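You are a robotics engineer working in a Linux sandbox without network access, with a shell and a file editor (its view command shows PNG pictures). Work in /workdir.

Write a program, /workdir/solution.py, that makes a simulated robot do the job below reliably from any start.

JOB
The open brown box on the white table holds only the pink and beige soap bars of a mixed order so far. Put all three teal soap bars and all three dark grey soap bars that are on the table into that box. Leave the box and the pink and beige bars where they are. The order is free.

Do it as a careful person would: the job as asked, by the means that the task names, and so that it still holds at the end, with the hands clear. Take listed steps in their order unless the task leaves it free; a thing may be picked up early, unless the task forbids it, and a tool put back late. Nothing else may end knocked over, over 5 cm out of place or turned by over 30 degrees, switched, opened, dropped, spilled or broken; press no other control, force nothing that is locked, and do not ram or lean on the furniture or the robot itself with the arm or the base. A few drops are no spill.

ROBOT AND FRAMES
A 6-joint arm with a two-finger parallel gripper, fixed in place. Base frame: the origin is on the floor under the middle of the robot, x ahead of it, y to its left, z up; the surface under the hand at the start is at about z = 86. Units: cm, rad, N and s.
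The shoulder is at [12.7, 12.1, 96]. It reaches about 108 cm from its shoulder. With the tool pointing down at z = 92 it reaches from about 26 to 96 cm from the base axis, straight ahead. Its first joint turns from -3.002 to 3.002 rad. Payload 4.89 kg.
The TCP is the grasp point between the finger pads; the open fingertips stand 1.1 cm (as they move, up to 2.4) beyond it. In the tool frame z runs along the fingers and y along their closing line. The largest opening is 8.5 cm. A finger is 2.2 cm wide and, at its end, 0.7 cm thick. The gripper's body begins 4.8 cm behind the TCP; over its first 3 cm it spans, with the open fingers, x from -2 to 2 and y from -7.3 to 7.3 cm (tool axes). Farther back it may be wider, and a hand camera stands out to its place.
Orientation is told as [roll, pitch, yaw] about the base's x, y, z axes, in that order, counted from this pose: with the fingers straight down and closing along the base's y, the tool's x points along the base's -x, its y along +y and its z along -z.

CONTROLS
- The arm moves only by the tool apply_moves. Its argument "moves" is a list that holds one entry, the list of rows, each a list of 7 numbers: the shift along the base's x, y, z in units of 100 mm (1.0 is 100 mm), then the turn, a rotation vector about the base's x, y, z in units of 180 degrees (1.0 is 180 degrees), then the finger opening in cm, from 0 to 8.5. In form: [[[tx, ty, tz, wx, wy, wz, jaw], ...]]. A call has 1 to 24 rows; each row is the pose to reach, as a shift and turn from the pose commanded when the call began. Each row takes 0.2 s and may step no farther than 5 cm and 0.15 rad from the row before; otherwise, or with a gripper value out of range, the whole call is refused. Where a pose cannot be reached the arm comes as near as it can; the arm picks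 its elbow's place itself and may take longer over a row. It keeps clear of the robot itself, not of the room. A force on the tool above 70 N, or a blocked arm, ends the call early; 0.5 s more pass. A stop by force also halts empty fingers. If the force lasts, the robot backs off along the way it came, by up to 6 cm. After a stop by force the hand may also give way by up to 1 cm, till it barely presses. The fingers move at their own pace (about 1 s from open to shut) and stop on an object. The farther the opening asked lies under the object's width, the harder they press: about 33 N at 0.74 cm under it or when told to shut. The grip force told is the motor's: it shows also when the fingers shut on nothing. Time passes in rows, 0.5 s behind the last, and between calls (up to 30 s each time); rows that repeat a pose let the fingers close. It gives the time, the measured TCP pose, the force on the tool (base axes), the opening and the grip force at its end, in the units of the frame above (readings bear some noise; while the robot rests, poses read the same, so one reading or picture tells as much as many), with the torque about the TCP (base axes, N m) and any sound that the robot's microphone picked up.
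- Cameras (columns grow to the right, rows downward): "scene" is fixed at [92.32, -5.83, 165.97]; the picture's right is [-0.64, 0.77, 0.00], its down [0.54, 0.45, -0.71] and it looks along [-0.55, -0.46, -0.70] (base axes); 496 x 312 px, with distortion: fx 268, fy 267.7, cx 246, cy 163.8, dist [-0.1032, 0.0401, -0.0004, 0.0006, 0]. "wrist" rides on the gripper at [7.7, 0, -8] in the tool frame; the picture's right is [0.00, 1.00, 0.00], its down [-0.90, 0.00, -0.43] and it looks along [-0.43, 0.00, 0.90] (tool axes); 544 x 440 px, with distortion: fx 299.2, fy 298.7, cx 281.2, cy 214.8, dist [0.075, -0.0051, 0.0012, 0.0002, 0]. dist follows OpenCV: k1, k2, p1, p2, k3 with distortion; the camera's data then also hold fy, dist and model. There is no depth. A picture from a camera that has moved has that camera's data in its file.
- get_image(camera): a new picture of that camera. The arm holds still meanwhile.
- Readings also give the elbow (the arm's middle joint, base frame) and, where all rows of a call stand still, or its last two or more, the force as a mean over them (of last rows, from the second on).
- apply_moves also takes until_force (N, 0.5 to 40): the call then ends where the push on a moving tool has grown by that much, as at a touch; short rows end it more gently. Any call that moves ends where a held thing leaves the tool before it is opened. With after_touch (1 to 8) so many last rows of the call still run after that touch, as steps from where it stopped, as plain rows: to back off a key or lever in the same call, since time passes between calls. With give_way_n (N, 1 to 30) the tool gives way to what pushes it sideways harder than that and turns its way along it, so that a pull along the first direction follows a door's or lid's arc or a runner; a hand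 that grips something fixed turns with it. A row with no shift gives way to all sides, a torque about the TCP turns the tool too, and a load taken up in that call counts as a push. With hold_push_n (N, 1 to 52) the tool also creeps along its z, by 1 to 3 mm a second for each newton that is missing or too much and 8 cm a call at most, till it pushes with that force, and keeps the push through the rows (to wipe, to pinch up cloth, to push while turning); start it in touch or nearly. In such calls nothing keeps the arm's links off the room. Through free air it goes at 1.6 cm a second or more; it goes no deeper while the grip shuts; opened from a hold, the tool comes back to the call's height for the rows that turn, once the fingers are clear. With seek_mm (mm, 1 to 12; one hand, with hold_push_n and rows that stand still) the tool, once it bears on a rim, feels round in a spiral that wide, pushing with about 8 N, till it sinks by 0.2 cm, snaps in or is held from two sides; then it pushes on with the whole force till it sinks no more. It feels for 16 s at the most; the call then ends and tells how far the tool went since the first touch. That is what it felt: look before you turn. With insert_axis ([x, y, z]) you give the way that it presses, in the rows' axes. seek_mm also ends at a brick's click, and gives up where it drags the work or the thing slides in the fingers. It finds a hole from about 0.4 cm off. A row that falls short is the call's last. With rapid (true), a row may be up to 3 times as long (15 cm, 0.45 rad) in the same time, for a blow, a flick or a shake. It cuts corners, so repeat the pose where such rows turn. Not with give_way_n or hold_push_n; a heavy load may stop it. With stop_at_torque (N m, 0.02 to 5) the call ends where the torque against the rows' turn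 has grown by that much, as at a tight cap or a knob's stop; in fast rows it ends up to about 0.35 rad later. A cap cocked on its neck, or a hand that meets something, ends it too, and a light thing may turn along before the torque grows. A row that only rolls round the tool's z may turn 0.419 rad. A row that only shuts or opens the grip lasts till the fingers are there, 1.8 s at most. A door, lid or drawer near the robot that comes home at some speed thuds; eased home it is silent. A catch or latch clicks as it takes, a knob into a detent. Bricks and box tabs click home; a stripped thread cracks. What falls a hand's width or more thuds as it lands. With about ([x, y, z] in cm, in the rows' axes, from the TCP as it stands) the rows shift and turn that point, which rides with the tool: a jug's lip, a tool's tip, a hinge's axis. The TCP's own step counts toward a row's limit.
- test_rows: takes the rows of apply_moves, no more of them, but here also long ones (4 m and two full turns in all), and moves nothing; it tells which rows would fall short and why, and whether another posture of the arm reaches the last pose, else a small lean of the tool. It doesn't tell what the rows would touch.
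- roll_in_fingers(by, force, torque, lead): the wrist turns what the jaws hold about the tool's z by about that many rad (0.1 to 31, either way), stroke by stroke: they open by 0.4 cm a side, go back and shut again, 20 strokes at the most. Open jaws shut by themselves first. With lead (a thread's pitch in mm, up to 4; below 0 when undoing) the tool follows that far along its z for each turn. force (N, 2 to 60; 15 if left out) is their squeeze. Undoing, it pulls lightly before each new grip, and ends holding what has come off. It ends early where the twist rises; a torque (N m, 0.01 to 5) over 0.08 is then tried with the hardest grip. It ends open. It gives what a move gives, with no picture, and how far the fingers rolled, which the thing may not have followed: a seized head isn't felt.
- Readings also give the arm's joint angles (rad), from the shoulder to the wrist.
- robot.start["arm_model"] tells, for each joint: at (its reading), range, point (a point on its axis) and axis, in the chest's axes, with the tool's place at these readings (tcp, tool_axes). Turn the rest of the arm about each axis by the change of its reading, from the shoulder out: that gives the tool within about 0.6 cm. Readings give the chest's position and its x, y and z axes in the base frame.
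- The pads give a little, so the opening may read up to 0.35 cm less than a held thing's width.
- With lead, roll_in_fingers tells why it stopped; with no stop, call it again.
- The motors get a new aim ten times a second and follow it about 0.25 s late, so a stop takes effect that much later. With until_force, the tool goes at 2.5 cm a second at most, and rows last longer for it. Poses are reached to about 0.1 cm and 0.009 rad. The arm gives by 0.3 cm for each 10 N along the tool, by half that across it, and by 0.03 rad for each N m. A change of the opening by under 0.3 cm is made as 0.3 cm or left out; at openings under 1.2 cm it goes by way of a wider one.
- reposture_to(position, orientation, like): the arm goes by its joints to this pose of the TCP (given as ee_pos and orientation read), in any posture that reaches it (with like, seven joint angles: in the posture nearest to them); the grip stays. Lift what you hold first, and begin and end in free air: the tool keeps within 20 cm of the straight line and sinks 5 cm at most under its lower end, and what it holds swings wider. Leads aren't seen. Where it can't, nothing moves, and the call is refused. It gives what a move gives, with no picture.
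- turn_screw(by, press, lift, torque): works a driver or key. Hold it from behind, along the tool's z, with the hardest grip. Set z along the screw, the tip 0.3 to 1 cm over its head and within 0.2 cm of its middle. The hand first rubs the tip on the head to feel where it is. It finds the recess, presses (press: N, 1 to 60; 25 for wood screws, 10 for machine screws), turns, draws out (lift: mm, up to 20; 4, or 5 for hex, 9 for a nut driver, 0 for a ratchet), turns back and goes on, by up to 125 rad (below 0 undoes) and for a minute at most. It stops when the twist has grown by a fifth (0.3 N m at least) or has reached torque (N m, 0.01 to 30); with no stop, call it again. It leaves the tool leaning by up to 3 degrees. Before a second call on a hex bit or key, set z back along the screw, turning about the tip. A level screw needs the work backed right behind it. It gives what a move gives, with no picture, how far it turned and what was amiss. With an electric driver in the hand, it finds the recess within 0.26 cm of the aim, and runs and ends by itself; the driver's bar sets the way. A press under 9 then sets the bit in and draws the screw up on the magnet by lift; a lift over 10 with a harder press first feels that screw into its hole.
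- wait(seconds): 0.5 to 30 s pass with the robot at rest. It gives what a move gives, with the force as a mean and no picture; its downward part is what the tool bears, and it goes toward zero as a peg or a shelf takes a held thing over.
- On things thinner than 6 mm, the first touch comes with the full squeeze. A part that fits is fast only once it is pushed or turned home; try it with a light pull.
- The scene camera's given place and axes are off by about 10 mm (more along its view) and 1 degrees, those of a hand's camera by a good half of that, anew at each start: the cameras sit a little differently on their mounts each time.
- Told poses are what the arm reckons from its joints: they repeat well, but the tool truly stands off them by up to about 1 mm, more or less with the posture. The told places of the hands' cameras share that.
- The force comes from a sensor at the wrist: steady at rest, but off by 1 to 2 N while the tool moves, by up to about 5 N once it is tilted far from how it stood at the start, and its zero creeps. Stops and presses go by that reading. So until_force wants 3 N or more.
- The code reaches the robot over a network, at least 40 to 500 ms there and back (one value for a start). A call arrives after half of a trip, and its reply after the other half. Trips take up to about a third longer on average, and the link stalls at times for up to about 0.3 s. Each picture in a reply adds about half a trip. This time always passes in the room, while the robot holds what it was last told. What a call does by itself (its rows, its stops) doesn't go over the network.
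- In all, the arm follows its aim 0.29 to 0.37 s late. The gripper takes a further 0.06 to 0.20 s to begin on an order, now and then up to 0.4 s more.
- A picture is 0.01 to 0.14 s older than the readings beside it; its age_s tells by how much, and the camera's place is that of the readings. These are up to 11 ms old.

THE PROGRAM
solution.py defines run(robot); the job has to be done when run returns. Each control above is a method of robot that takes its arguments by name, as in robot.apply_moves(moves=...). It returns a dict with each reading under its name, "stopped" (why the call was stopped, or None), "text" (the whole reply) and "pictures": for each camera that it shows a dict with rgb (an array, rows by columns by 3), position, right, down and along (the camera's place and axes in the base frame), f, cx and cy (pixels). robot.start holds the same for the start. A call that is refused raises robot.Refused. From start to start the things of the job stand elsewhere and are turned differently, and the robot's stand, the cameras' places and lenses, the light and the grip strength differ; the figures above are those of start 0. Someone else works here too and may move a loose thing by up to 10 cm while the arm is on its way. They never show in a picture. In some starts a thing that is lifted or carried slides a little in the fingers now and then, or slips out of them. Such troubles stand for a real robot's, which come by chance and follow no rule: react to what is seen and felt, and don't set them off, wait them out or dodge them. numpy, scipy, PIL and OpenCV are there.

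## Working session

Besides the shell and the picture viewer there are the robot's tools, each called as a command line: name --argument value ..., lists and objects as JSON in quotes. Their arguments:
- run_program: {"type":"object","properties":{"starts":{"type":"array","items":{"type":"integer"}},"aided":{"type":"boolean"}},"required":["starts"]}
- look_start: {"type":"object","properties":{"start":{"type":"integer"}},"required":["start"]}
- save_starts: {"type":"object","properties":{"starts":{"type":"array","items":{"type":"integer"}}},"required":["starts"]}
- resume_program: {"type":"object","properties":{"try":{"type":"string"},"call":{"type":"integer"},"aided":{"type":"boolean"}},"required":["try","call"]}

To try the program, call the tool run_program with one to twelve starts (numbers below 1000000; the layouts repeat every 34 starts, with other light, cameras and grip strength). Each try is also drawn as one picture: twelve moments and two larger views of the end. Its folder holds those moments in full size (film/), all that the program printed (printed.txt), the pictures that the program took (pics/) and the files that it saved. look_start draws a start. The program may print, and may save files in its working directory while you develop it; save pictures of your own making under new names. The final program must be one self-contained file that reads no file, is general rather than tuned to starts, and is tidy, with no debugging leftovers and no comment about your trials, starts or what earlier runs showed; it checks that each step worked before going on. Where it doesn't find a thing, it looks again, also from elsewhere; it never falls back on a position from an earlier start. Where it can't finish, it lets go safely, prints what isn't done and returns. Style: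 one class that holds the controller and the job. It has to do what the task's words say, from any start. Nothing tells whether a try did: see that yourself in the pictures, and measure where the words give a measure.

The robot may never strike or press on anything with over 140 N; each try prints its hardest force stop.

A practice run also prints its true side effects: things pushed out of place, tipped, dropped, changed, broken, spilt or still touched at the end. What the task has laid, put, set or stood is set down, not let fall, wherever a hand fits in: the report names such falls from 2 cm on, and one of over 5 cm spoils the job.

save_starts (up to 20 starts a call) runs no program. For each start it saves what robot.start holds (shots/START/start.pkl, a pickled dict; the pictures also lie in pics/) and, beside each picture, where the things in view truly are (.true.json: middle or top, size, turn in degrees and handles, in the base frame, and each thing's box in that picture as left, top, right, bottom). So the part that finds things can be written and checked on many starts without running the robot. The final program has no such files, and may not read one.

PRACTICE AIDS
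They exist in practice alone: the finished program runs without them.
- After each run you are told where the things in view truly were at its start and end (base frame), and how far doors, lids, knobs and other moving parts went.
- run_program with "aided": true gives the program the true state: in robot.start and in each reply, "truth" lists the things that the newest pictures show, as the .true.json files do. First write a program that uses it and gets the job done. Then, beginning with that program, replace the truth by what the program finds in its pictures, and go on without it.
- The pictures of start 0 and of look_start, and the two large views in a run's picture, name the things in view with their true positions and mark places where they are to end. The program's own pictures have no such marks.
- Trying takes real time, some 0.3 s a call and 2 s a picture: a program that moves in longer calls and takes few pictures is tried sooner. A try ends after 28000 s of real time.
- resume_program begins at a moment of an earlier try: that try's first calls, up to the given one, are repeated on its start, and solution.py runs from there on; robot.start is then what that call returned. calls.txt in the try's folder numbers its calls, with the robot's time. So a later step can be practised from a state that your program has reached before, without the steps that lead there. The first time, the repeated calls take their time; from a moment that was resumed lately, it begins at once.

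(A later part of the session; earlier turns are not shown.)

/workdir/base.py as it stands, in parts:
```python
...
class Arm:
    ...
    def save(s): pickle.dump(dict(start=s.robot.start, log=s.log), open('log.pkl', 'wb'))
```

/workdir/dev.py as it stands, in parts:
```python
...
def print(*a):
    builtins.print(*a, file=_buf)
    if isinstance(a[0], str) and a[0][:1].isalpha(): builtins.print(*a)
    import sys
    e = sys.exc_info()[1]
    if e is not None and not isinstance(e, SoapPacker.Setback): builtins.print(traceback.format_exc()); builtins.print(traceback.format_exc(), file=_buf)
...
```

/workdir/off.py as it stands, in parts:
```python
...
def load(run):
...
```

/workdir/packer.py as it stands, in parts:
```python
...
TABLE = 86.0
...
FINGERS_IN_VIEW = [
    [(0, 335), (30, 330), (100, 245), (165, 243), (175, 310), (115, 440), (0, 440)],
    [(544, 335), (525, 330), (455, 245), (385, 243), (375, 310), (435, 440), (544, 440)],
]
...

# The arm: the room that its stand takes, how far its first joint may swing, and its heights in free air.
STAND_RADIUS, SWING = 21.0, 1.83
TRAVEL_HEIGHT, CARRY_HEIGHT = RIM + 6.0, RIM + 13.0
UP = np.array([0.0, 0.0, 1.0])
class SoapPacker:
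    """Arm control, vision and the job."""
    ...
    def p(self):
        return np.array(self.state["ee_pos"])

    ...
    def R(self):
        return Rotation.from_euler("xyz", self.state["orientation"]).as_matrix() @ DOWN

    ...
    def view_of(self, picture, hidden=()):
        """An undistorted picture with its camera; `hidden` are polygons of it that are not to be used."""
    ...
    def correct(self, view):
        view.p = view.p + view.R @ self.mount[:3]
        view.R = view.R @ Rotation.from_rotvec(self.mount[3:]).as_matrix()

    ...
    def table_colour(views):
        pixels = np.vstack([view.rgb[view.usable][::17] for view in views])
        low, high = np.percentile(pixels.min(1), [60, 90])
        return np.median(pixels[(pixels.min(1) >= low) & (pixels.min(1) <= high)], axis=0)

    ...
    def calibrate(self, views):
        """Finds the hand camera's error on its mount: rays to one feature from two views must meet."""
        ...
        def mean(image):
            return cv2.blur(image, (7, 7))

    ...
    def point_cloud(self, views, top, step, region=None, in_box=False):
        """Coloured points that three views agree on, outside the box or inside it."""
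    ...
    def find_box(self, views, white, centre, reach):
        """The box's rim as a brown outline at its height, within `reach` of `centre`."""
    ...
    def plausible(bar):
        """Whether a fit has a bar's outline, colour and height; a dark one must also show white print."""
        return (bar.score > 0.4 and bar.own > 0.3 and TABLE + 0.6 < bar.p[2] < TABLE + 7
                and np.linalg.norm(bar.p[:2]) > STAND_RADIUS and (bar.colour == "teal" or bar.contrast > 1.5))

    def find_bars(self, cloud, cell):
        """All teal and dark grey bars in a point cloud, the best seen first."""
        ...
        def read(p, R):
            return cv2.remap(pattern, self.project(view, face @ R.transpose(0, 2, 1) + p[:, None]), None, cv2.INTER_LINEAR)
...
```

```bash
cd /workdir && sed -n 868,935p solution.py; cat dev.py; ls shots | tr '\n' ' '
```

```text
            centre = bar.p
        self.on_table = [bar for bar in self.on_table if bar is not wanted]
        raise self.Setback(f"a {wanted.colour} bar is not where it was")

    # ------------------------------------------------------------------ planning

    def free_places(self):
        """Places in the box (along, across) for a bar lying crosswise, with the height it would rest at."""
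        places, sole = [], self.block((-2.7, 2.7), (-5.0, 5.0), (0, 0), 0.3)
        for along, across in itertools.product(np.arange(-8, 9) * STACK_OFFSET / 7, np.arange(-2, 2.1, 0.5)):
            under = self.height_under(self.pile, sole + [along, across, 0])
            height = np.percentile(under, 93)
            bearing = sole[under > height - 0.55, :2]
            footing = min(np.percentile(bearing, 95, axis=0).min(), -np.percentile(bearing, 5, axis=0).max())
            cost = height - TABLE + 2 * np.clip(1.5 - footing, 0, 2.5) + 0.35 * abs(abs(along) - STACK_OFFSET) + 0.1 * abs(across)
            places.append(Record(p=np.array([along, across, height + BAR[2] / 2]), cost=cost))
        return sorted(places, key=lambda place: place.cost)

    def ways_to_lay(self, grip_p, grip_R, places, tilts=(0.0,), flips=(1, -1)):
        """Tool poses that lay a bar, held at this pose in the tool frame, on those places; the best first."""
        box, ways = self.box, []
        fingers = self.finger_points(BAR[1] + 1.0)
        solid = np.vstack([self.body_points(), self.bar_points() @ grip_R.T + grip_p])
        spots, costs = np.array([place.p for place in places]), np.array([place.cost for place in places])
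        for flip, tilt in itertools.product(flips, tilts):
            R = self.turn(flip * np.pi / 2, tilt) @ grip_R.T
            p = spots + UP * 5 * abs(np.sin(tilt)) - R @ grip_p
            tips = p[:, None] + fingers @ R.T
            pressed = np.maximum(self.height_under(self.pile, tips, 0.3) - tips[..., 2] - 0.25, 0).max(1)
            p, R = p @ box.R.T + box.p, box.R @ R
            gap = self.box_gap(p[:, None] + solid @ R.T, inside=True).min(1)
            cost = costs + 2.5 * np.maximum(1.2 - gap, 0) + 15 * np.maximum(0.4 - gap, 0) + 4 * pressed + 8 * abs(tilt)
            ways += [Record(p=p[k], R=R, gap=gap[k], cost=cost[k]) for k in range(len(places))]
        return sorted(ways, key=lambda way: way.cost)

    def grasps_for(self, bar):
        """Tool poses for gripping a bar across its width, the roomiest first."""
        grasps, ground, body, places = [], bar.ground, self.body_points(), self.free_places()
        places = [place for place in places if place.p[0] == places[0].p[0]]
        hand, shut = np.vstack([body, self.finger_points(OPEN)]), self.finger_points(BAR[1])
        sides = [(left, right, np.vstack([self.finger_points(BAR[1] + left + right), body]) + [0, (left - right) / 2, 0])
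                 for left, right in itertools.product((0.4, 0.6, 0.85, 1.15), repeat=2)]
        for pitch, shift in itertools.product(np.arange(-0.6, 0.61, 0.15), np.arange(-3.5, 3.6, 0.5)):
            in_bar = self.turn(pitch=pitch) @ DOWN
            offset = np.array([shift, 0, 0.2 - BAR[2] / 2 + 1.1 * abs(np.sin(pitch))]) - in_bar[:, 2] * self.tip_reach(BAR[1])
            laying = self.ways_to_lay(-offset @ in_bar, in_bar.T, places, flips=(1,))[0].cost - places[0].cost
            for flip, roll in itertools.product((0, np.pi), (0, -0.1, 0.1)):
                frame = bar.R @ self.turn(flip, 0, roll)
                p, R = bar.p + frame @ offset + frame[:, 2] * 3 * abs(roll), frame @ in_bar
                gap = self.box_gap(hand @ R.T + p - np.array([0, 3, 6, 10])[:, None, None] * R[:, 2]).min()
                if gap < 0.5 or R[2, 2] > -0.7:
                    continue
                base = (0.5 * laying + 0.05 * abs(shift) + 0.03 * shift ** 2 + 0.9 * abs(pitch) + 12 * abs(roll)
                        + 0.5 * max(2.5 - gap, 0) + 0.08 * abs(self.wrist_angle(p, R)))
                closed = shut @ R.T + p
                closing = max((self.height_under(ground, closed) - 0.15 - closed[:, 2]).max(), TABLE + 0.2 - closed[:, 2].min())
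                for left, right, points in sides:
                    points = points @ R.T + p
                    lifts = [max((self.height_under(ground, points, margin) + 0.3 - points[:, 2]).max(), 0)
                             for margin in (0, 0.15, 0.3, 0.6)]
                    lift = max(lifts[0], closing) / -R[2, 2]
                    bite = 0.85 - lift - 3 * abs(roll)
                    if bite > 0.15 + abs(shift) * (0.05 + 0.25 * abs(pitch)):
                        cost = (base + 3 * lift + np.minimum(lifts[1:], 1) @ [0.9, 0.7, 0.4]
                                + sum(0.9 * (1.15 - side) ** 2 for side in (left, right)) + 0.3 * abs(left - right))
                        grasps.append(Record(p=p + R[:, 1] * (left - right) / 2 - R[:, 2] * lift, R=R,
                                             opening=BAR[1] + left + right, bite=bite, cost=cost, gap=gap))
        return sorted([grasp for grasp in grasps if grasp.cost < 8], key=lambda grasp: grasp.cost)


# ---- development recorder ----
import pickle, time, traceback, copy
np.set_printoptions(suppress=True)
import builtins, io
_buf = io.StringIO()
def print(*a):
    builtins.print(*a, file=_buf)
    if isinstance(a[0], str) and a[0][:1].isalpha(): builtins.print(*a)
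    import sys
    e = sys.exc_info()[1]
    if e is not None and not isinstance(e, SoapPacker.Setback): builtins.print(traceback.format_exc()); builtins.print(traceback.format_exc(), file=_buf)
class Rec:
    def __init__(s, robot): s.robot = robot; s.start = robot.start; s.Refused = robot.Refused; s.calls = []
    def __getattr__(s, name):
        f = getattr(s.robot, name)
        def call(**kw):
            r = f(**kw); s.calls.append((name, kw, r))
            if name == 'apply_moves' and (r['stopped'] or 'out of reach' in r['text'] or 'sound' in r['text'] or 'heard' in r['text']):
                print('   [%d] t=%.1f' % (len(s.calls), r['time_s']), r['ee_pos'], r['force'], r['width'], [l[:150] if 'as much as was asked' not in l else l[:18] + ' touch' for l in r['text'].split('\n')[7:] if not l.startswith(('chest', 'joint', 'elbow'))])
            return r
        return call
def fmt(b):
    e = np.degrees(Rotation.from_matrix(b.R).as_euler('xyz'))
    return '%s %s rpy %s s=%.2f own=%.2f con=%.2f' % (b.colour, np.round(b.p, 2), np.round(e, 0), b.score, b.own, b.contrast)
class Dev(SoapPacker):
    def n(s): return '[%d %.0fs]' % (len(s.robot.calls), s.state['time_s'])
    def look(s):
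        v = super().look(); v.id = len(s.robot.calls); return v
    def calibrate(s, v):
        super().calibrate(v); print(s.n(), 'mount', np.round(s.mount[:3], 2), np.round(np.degrees(s.mount[3:]), 2), 'white', s.white)
    def point_cloud(s, views, *a, **k):
        c = super().point_cloud(views, *a, **k)
        s.scans.append(dict(call=len(s.robot.calls), n=len(views), ids=[v.id for v in views], a=a, k=k, box=copy.copy(s.box)))
        return c
    def find_bars(s, cloud, cell):
        r = super().find_bars(cloud, cell)
        for b in r: print(s.n(), '  bar', fmt(b))
        return r
    def find_box(s, views, *a):
        b = super().find_box(views, *a); print(s.n(), 'box', len(views), np.round(b.p[:2], 2), round(np.degrees(b.yaw), 1), 'score %.2f' % b.score); return b
    def match_print(s, *a):
        m = super().match_print(*a); print(s.n(), 'match', 'hand' if s.held else '', np.round(m.move, 2), '%.2f' % m.likeness); return m
    def plan_slide(s, bar):
        t = time.process_time(); g = super().plan_slide(bar)
        if g: print(s.n(), 'SLIDE', np.round((g.p - bar.p) @ bar.R, 2), 'rpy', np.round(Rotation.from_matrix(g.R @ DOWN).as_euler('xyz'), 2), 'shift', np.round(g.shift, 1), 'cost %.2f %.1fs' % (g.cost, time.process_time() - t))
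        else: print(s.n(), 'no slide %.1fs' % (time.process_time() - t))
        return g
    def set_jaw(s, o):
        super().set_jaw(o); r = s.state; print(s.n(), 'jaw', round(o, 1), r['ee_pos'], r['width'], r['gripper_force'], r['force'])
    def measure_bar(s, w):
        r = super().measure_bar(w); print(s.n(), 'MEASURED', fmt(r)); return r
    def growth(s, a, b):
        g = super().growth(a, b); print(s.n(), 'growth %.1f' % g); s.piles.append((a.z, b.z)); return g
    def plan_grasp(s, bar, *a):
        t = time.process_time(); g = super().plan_grasp(bar, *a)
        if g: print(s.n(), 'GRASP', bar.colour, np.round(g.p, 1), 'in bar', np.round((g.p - bar.p) @ bar.R, 2), 'rpy', np.round(Rotation.from_matrix(g.R @ DOWN).as_euler('xyz'), 2), 'open %.2f bite %.2f cost %.2f gap %.1f  %.1fs' % (g.opening, g.bite, g.cost, g.gap, time.process_time() - t))
        return g
    def box_in_place(s, v):
        r = super().box_in_place(v); print(s.n(), 'in place', r); return r
    def plan_laying(s, *a):
        t = time.process_time(); w = super().plan_laying(*a); print(s.n(), 'LAY', np.round((w.p - s.box.p) @ s.box.R, 2), np.round(Rotation.from_matrix(w.R @ DOWN).as_euler('xyz'), 2), 'gap %.2f cost %.2f %.1fs' % (w.gap, w.cost, time.process_time() - t)); return w
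def run(robot):
    r = Rec(robot); d = Dev(r); d.scans = []; d.piles = []
    try: d.run()
    except Exception: print(traceback.format_exc())
    print('cpu', round(time.process_time())); open('dev.txt', 'w').write(_buf.getvalue())
    pickle.dump(dict(start=robot.start, calls=r.calls, scans=d.scans, piles=d.piles, mount=d.mount, white=d.white), open('log.pkl', 'wb'))
0 1 10 11 12 13 14 15 16 17 18 19 2 20 21 22 23 24 25 26 27 28 29 3 30 31 32 33 4 5 6 7 8 9 
```

```bash
cd /workdir && cat > t19.py <<'E'
import json, glob, pickle, sys, numpy as np, cv2
from PIL import Image
from packer import *
class Fake:
    Refused = Exception
    def __init__(s, start): s.start = start
run = sys.argv[1]; lay = int(run.split('start')[1]) % 34
start = pickle.load(open(f'shots/{lay}/start.pkl', 'rb'))
s = SoapPacker(Fake(start))
files = sorted(glob.glob(f'runs/{run}/pics/*_wrist.png'))[1:]
def view(f):
    d = json.load(open(f[:-4] + '.json')); d['rgb'] = np.array(Image.open(f).convert('RGB'))
    return s.view_of(d, FINGERS_IN_VIEW)
V = [view(f) for f in files]
print([(f[-13:-10], np.round(v.p).astype(int).tolist()) for f, v in zip(files, V)][:26])
print([(f[-13:-10], np.round(v.p).astype(int).tolist()) for f, v in zip(files, V)][-42:])
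E
python3 t19.py 018_start123
```

```text
[('003', [4, -66, 129]), ('005', [14, -66, 129]), ('008', [23, -64, 129]), ('010', [32, -61, 129]), ('013', [41, -57, 129]), ('015', [48, -51, 129]), ('017', [55, -45, 129]), ('020', [61, -37, 129]), ('022', [66, -29, 129]), ('026', [50, -21, 129]), ('029', [45, -29, 129]), ('031', [39, -36, 129]), ('033', [31, -42, 129]), ('036', [23, -46, 129]), ('038', [16, -48, 129]), ('040', [16, -48, 129]), ('043', [71, -28, 111]), ('045', [62, -26, 112]), ('047', [52, -26, 113]), ('050', [44, -35, 116]), ('052', [43, -48, 117]), ('055', [50, -55, 117]), ('057', [57, -40, 116]), ('060', [10, -57, 122]), ('062', [16, -52, 122]), ('064', [19, -56, 122])]
[('359', [15, -59, 122]), ('361', [-1, -66, 129]), ('363', [9, -66, 129]), ('365', [18, -65, 129]), ('368', [27, -63, 129]), ('370', [36, -59, 129]), ('372', [44, -54, 129]), ('374', [52, -48, 129]), ('376', [58, -41, 129]), ('378', [64, -33, 129]), ('380', [68, -24, 129]), ('383', [52, -18, 129]), ('385', [47, -26, 129]), ('387', [42, -33, 129]), ('389', [35, -39, 129]), ('391', [27, -44, 129]), ('393', [19, -47, 129]), ('396', [16, -48, 129]), ('398', [16, -48, 129]), ('400', [30, -85, 115]), ('402', [30, -85, 115]), ('404', [30, -85, 115]), ('407', [11, -69, 127]), ('410', [11, -69, 127]), ('413', [13, -66, 129]), ('415', [23, -64, 129]), ('417', [32, -61, 129]), ('419', [40, -57, 129]), ('421', [48, -51, 129]), ('423', [55, -44, 129]), ('425', [61, -37, 129]), ('427', [66, -28, 129]), ('429', [70, -19, 129]), ('432', [53, -14, 129]), ('434', [50, -22, 129]), ('436', [44, -30, 129]), ('438', [39, -37, 129]), ('440', [31, -42, 129]), ('442', [23, -46, 129]), ('445', [15, -48, 129]), ('447', [6, -49, 129]), ('449', [-3, -48, 129])]
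```

```bash
cd /workdir && cat >> t19.py <<'E'
names = [f[-13:-10] for f in files]
s.white = s.table_colour(V[:16]); s.calibrate(V[:23])
print(s.mount)
W = [view(files[i]) for i in range(names.index('361'), names.index('398') + 1)]
for v in W: s.correct(v)
s.box = s.find_box(W, s.white, np.mean([v.p for v in W], axis=0), 55); print(s.box.p, s.box.score)
cloud = s.point_cloud(W, TABLE + 9, 0.35)
for b in s.find_bars(cloud, 0.3): print(b.colour, b.p, b.score, b.own, b.contrast, b.R[:, 2])
ims = [np.array(Image.open(f'runs/{run}/pics/{n}_wrist.png').convert('RGB')) for n in ('368', '400')]
Image.fromarray(np.hstack(ims)).save('tmp/a.png')
E
python3 t19.py 018_start123 | tail -4
```

```text
[-1.12536201e-01  2.15526039e-01 -8.82321556e-01  7.11048117e-04
  1.99477706e-03 -7.51591123e-03]
[ 15.62541705 -57.01854925   0.        ] 1.6764994859695435
dark grey [  32.13160136 -108.30186543   86.62946493] 0.4128789007663727 0.7684623617552622 2.2980520403915534 [-0.04521183  0.05667209  0.99736862]
```

View /workdir/tmp/a.png

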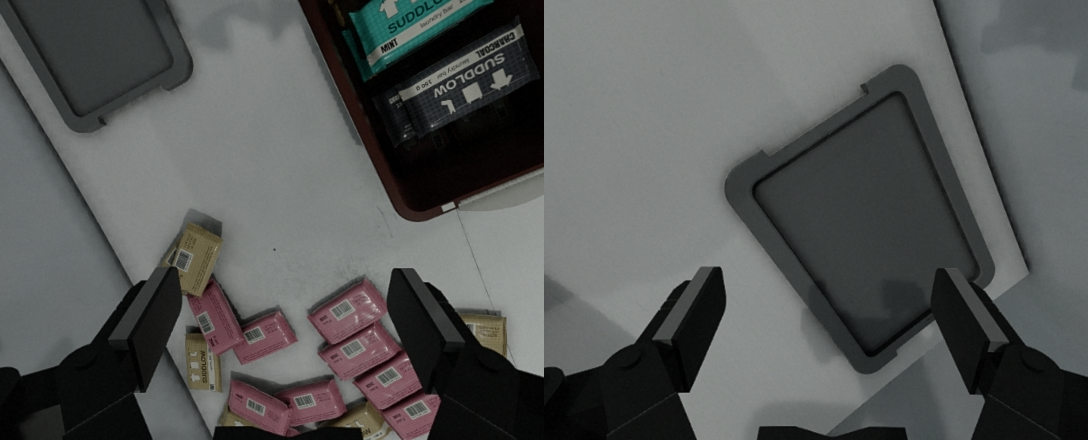

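```bash
cd /workdir && ls runs/016_start33 runs/017_start102; nproc; for d in runs/01[3-7]_*; do [ -f $d/dev.txt ] && grep -H '  bar ' $d/dev.txt | awk '{for(i=1;i<=NF;i++) if($i ~ /^s=/){v=substr($i,3)+0; if(v<0.58) print}}'; done | cut -c6-170
```

```text
runs/016_start33:
calls.txt
dev.txt
film
film.png
log.pkl
pics
printed.txt
solution.py

runs/017_start102:
calls.txt
film
film.png
pics
printed.txt
solution.py
2
013_start17/dev.txt:[64 104s]   bar teal [ 76.53 -41.23  89.06] rpy [  0.   1. 157.] s=0.44 own=0.74 con=1.59
013_start22/dev.txt:[116 208s]   bar dark grey [ 65.72 -59.66  88.5 ] rpy [ 18. -10. 171.] s=0.56 own=0.69 con=2.24
013_start23/dev.txt:[116 183s]   bar dark grey [ 73.25 -59.47  88.4 ] rpy [ 22.  -8. 164.] s=0.55 own=0.77 con=2.39
013_start27/dev.txt:[64 89s]   bar teal [ 76.26 -41.14  89.1 ] rpy [ -1.   0. 157.] s=0.42 own=0.76 con=1.54
013_start28/dev.txt:[112 178s]   bar dark grey [ 73.28 -52.36  88.21] rpy [ 20.  -7. 159.] s=0.45 own=0.71 con=2.24
013_start31/dev.txt:[64 104s]   bar dark grey [ 66.22 -52.89  88.34] rpy [ 20.  -8. 162.] s=0.54 own=0.81 con=2.47
013_start31/dev.txt:[64 104s]   bar teal [ 72.84 -37.77  89.24] rpy [  0.  -1. 158.] s=0.44 own=0.82 con=1.63
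014_start33/dev.txt:[116 173s]   bar dark grey [ 68.43 -56.32  88.57] rpy [ 19. -10. 171.] s=0.57 own=0.70 con=2.18
014_start52/dev.txt:[107 177s]   bar dark grey [ 68.29 -60.63  89.34] rpy [-15.  14.  31.] s=0.40 own=0.92 con=2.30
014_start53/dev.txt:[64 88s]   bar dark grey [ 54.18 -66.44  87.07] rpy [ 4. -0. 35.] s=0.50 own=0.68 con=2.74
014_start59/dev.txt:[48 70s]   bar dark grey [ 39.93 -96.24  86.37] rpy [  0.   0. 139.] s=0.45 own=0.88 con=1.94
014_start59/dev.txt:[116 223s]   bar dark grey [ 66.39 -52.32  88.28] rpy [ 21.  -6. 160.] s=0.46 own=0.64 con=2.37
014_start66/dev.txt:[116 211s]   bar dark grey [ 69.48 -56.32  88.34] rpy [ 19.  -8. 164.] s=0.56 own=0.77 con=2.31
015_start19/dev.txt:[97 172s]   bar dark grey [ 54.48 -66.74  87.06] rpy [ 3. -0. 39.] s=0.44 own=0.66 con=2.40
015_start28/dev.txt:[103 165s]   bar dark grey [ 73.15 -52.53  88.27] rpy [ 21.  -7. 161.] s=0.45 own=0.72 con=2.23
015_start33/dev.txt:[157 251s]   bar dark grey [ 68.34 -56.01  88.55] rpy [ 18.  -9. 173.] s=0.54 own=0.67 con=2.18
016_start12/dev.txt:[64 116s]   bar dark grey [ 65.53 -52.76  88.47] rpy [ 19.  -8. 165.] s=0.45 own=0.70 con=2.20
016_start12/dev.txt:[64 116s]   bar teal [ 72.74 -37.61  89.24] rpy [ -1.   0. 160.] s=0.43 own=0.82 con=1.55
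016_start3/dev.txt:[64 98s]   bar dark grey [ 65.58 -59.59  88.43] rpy [ 18.  -9. 168.] s=0.51 own=0.68 con=2.27
016_start3/dev.txt:[64 98s]   bar teal [ 73.   -44.6   89.15] rpy [ -1.   1. 157.] s=0.42 own=0.70 con=1.53
016_start33/dev.txt:[107 163s]   bar dark grey [ 69.18 -56.39  88.48] rpy [ 19.  -9. 169.] s=0.56 own=0.69 con=2.17
016_start4/dev.txt:[98 151s]   bar dark grey [ 60.66 -55.09  88.31] rpy [-15.  17.  17.] s=0.53 own=0.78 con=1.94
016_start48/dev.txt:[64 102s]   bar dark grey [ 69.59 -49.12  88.29] rpy [ 21.  -6. 160.] s=0.50 own=0.66 con=2.37
016_start48/dev.txt:[64 102s]   bar teal [ 76.39 -34.2   89.15] rpy [  0.  -0. 158.] s=0.47 own=0.78 con=1.58
016_start5/dev.txt:[112 185s]   bar dark grey [ 76.99 -56.04  88.36] rpy [ 21.  -6. 160.] s=0.47 own=0.69 con=2.42
016_start57/dev.txt:[98 161s]   bar dark grey [ 68.41 -59.78  89.32] rpy [-16.  14.  24.] s=0.43 own=0.91 con=2.22
016_start57/dev.txt:[107 174s]   bar dark grey [ 72.71 -59.53  88.49] rpy [ 19. -10. 169.] s=0.56 own=0.69 con=2.31
016_start62/dev.txt:[64 90s]   bar dark grey [ 72.93 -52.63  88.4 ] rpy [ 19.  -8. 165.] s=0.50 own=0.81 con=2.34
016_start62/dev.txt:[64 90s]   bar teal [ 79.74 -37.53  89.2 ] rpy [ -1.  -0. 160.] s=0.42 own=0.85 con=1.67
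016_start62/dev.txt:[406 663s]   bar dark grey [ 35.57 -86.54  86.31] rpy [ 2.  1. 14.] s=0.51 own=0.94 con=1.51
016_start65/dev.txt:[107 188s]   bar dark grey [ 64.34 -51.51  88.55] rpy [-15.  17.  16.] s=0.52 own=0.70 con=1.85
016_start8/dev.txt:[73 102s]   bar teal [ 76.58 -33.91  89.22] rpy [ -0.  -0. 159.] s=0.50 own=0.78 con=1.72
```

```bash
cd /workdir && python3 - <<'E'
import json,glob
d=json.load(open(glob.glob('shots/21/**/*scene*.true.json',recursive=True)[0]))
print(json.dumps(d)[:3000])
E
```

```text
{"time_s": 0.0, "things": [{"name": "soap bar", "centre": [37.5, -68.6, 87.0], "size": [11.5, 6.1, 2.1], "yaw": -125.0, "tilt": 0, "foot_top_z": [86.0, 88.1], "box": [322, 207, 362, 244]}, {"name": "storage box", "centre": [15.6, -57.3, 93.0], "size": [28.7, 21.1, 14.0], "yaw": -131.0, "tilt": 0, "foot_top_z": [86.0, 100.0], "box": [230, 197, 358, 325]}, {"name": "soap bar", "centre": [27.7, -33.0, 87.0], "size": [11.5, 6.1, 2.1], "yaw": 44.0, "tilt": 0, "foot_top_z": [86.0, 88.1], "box": [210, 196, 237, 230]}, {"name": "soap bar", "centre": [52.7, -43.5, 89.1], "size": [11.5, 6.1, 2.1], "yaw": -167.0, "tilt": 180, "foot_top_z": [88.1, 90.2], "box": [271, 152, 292, 178]}, {"name": "soap bar", "centre": [58.3, -48.9, 89.1], "size": [11.5, 6.1, 2.1], "yaw": 23.0, "tilt": 180, "foot_top_z": [88.1, 90.2], "box": [292, 147, 312, 172]}, {"name": "soap bar", "centre": [69.5, -41.1, 89.1], "size": [11.5, 6.1, 2.1], "yaw": 160.0, "tilt": 0, "foot_top_z": [88.1, 90.2], "box": [275, 124, 306, 146]}, {"name": "soap bar", "centre": [62.3, -56.8, 88.6], "size": [11.5, 6.1, 2.1], "yaw": 167.0, "tilt": 159, "foot_top_z": [85.7, 91.5], "box": [311, 150, 339, 169]}]}
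```

```bash
cd /workdir && cp packer.py old_packer_018.py && python3 - <<'E'
s = open('packer.py').read()
old1 = '''# The arm: the room that its stand takes, how far its first joint may swing, and its heights in free air.
STAND_RADIUS, SWING = 21.0, 1.83
'''
new1 = '''# The arm: the room that its stand takes, its reach, how far its first joint may swing, its heights in free air.
STAND_RADIUS, REACH, SWING = 21.0, 106.0, 1.83
'''
old2 = '''        """Whether a fit has a bar's outline, colour and height; a dark one must also show white print."""
        return (bar.score > 0.4 and bar.own > 0.3 and TABLE + 0.6 < bar.p[2] < TABLE + 7
                and np.linalg.norm(bar.p[:2]) > STAND_RADIUS and (bar.colour == "teal" or bar.contrast > 1.5))
'''
new2 = '''        """Whether a fit within reach has a bar's outline, colour and height; a dark one must also show white print."""
        return (bar.score > 0.4 and bar.own > 0.3 and TABLE + 0.6 < bar.p[2] < TABLE + 7
                and STAND_RADIUS < np.linalg.norm(bar.p[:2]) < REACH and (bar.colour == "teal" or bar.contrast > 1.5))
'''
assert s.count(old1) == 1 and s.count(old2) == 1
open('packer.py', 'w').write(s.replace(old1, new1).replace(old2, new2))
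E
cp packer.py solution.py && diff old_packer_018.py solution.py; python3 t19.py 018_start123 | tail -3
python3 - <<'E'
import json,glob,numpy as np
r=[]
for k in range(34):
    for f in glob.glob(f'/workdir/shots/{k}/**/*.true.json',recursive=True):
        r+=[np.hypot(*t['centre'][:2]) for t in json.load(open(f))['things'] if t['name']=='soap bar']
print('true bar radii', round(min(r),1), round(max(r),1))
E
```

```text
43,44c43,44
< # The arm: the room that its stand takes, how far its first joint may swing, and its heights in free air.
< STAND_RADIUS, SWING = 21.0, 1.83
---
> # The arm: the room that its stand takes, its reach, how far its first joint may swing, its heights in free air.
> STAND_RADIUS, REACH, SWING = 21.0, 106.0, 1.83
633c633
<         """Whether a fit has a bar's outline, colour and height; a dark one must also show white print."""
---
>         """Whether a fit within reach has a bar's outline, colour and height; a dark one must also show white print."""
635c635
<                 and np.linalg.norm(bar.p[:2]) > STAND_RADIUS and (bar.colour == "teal" or bar.contrast > 1.5))
---
>                 and STAND_RADIUS < np.linalg.norm(bar.p[:2]) < REACH and (bar.colour == "teal" or bar.contrast > 1.5))
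[-1.12536201e-01  2.15526039e-01 -8.82321556e-01  7.11048117e-04
  1.99477706e-03 -7.51591123e-03]
[ 15.62541705 -57.01854925   0.        ] 1.6764994859695435
true bar radii 28.9 95.3
```

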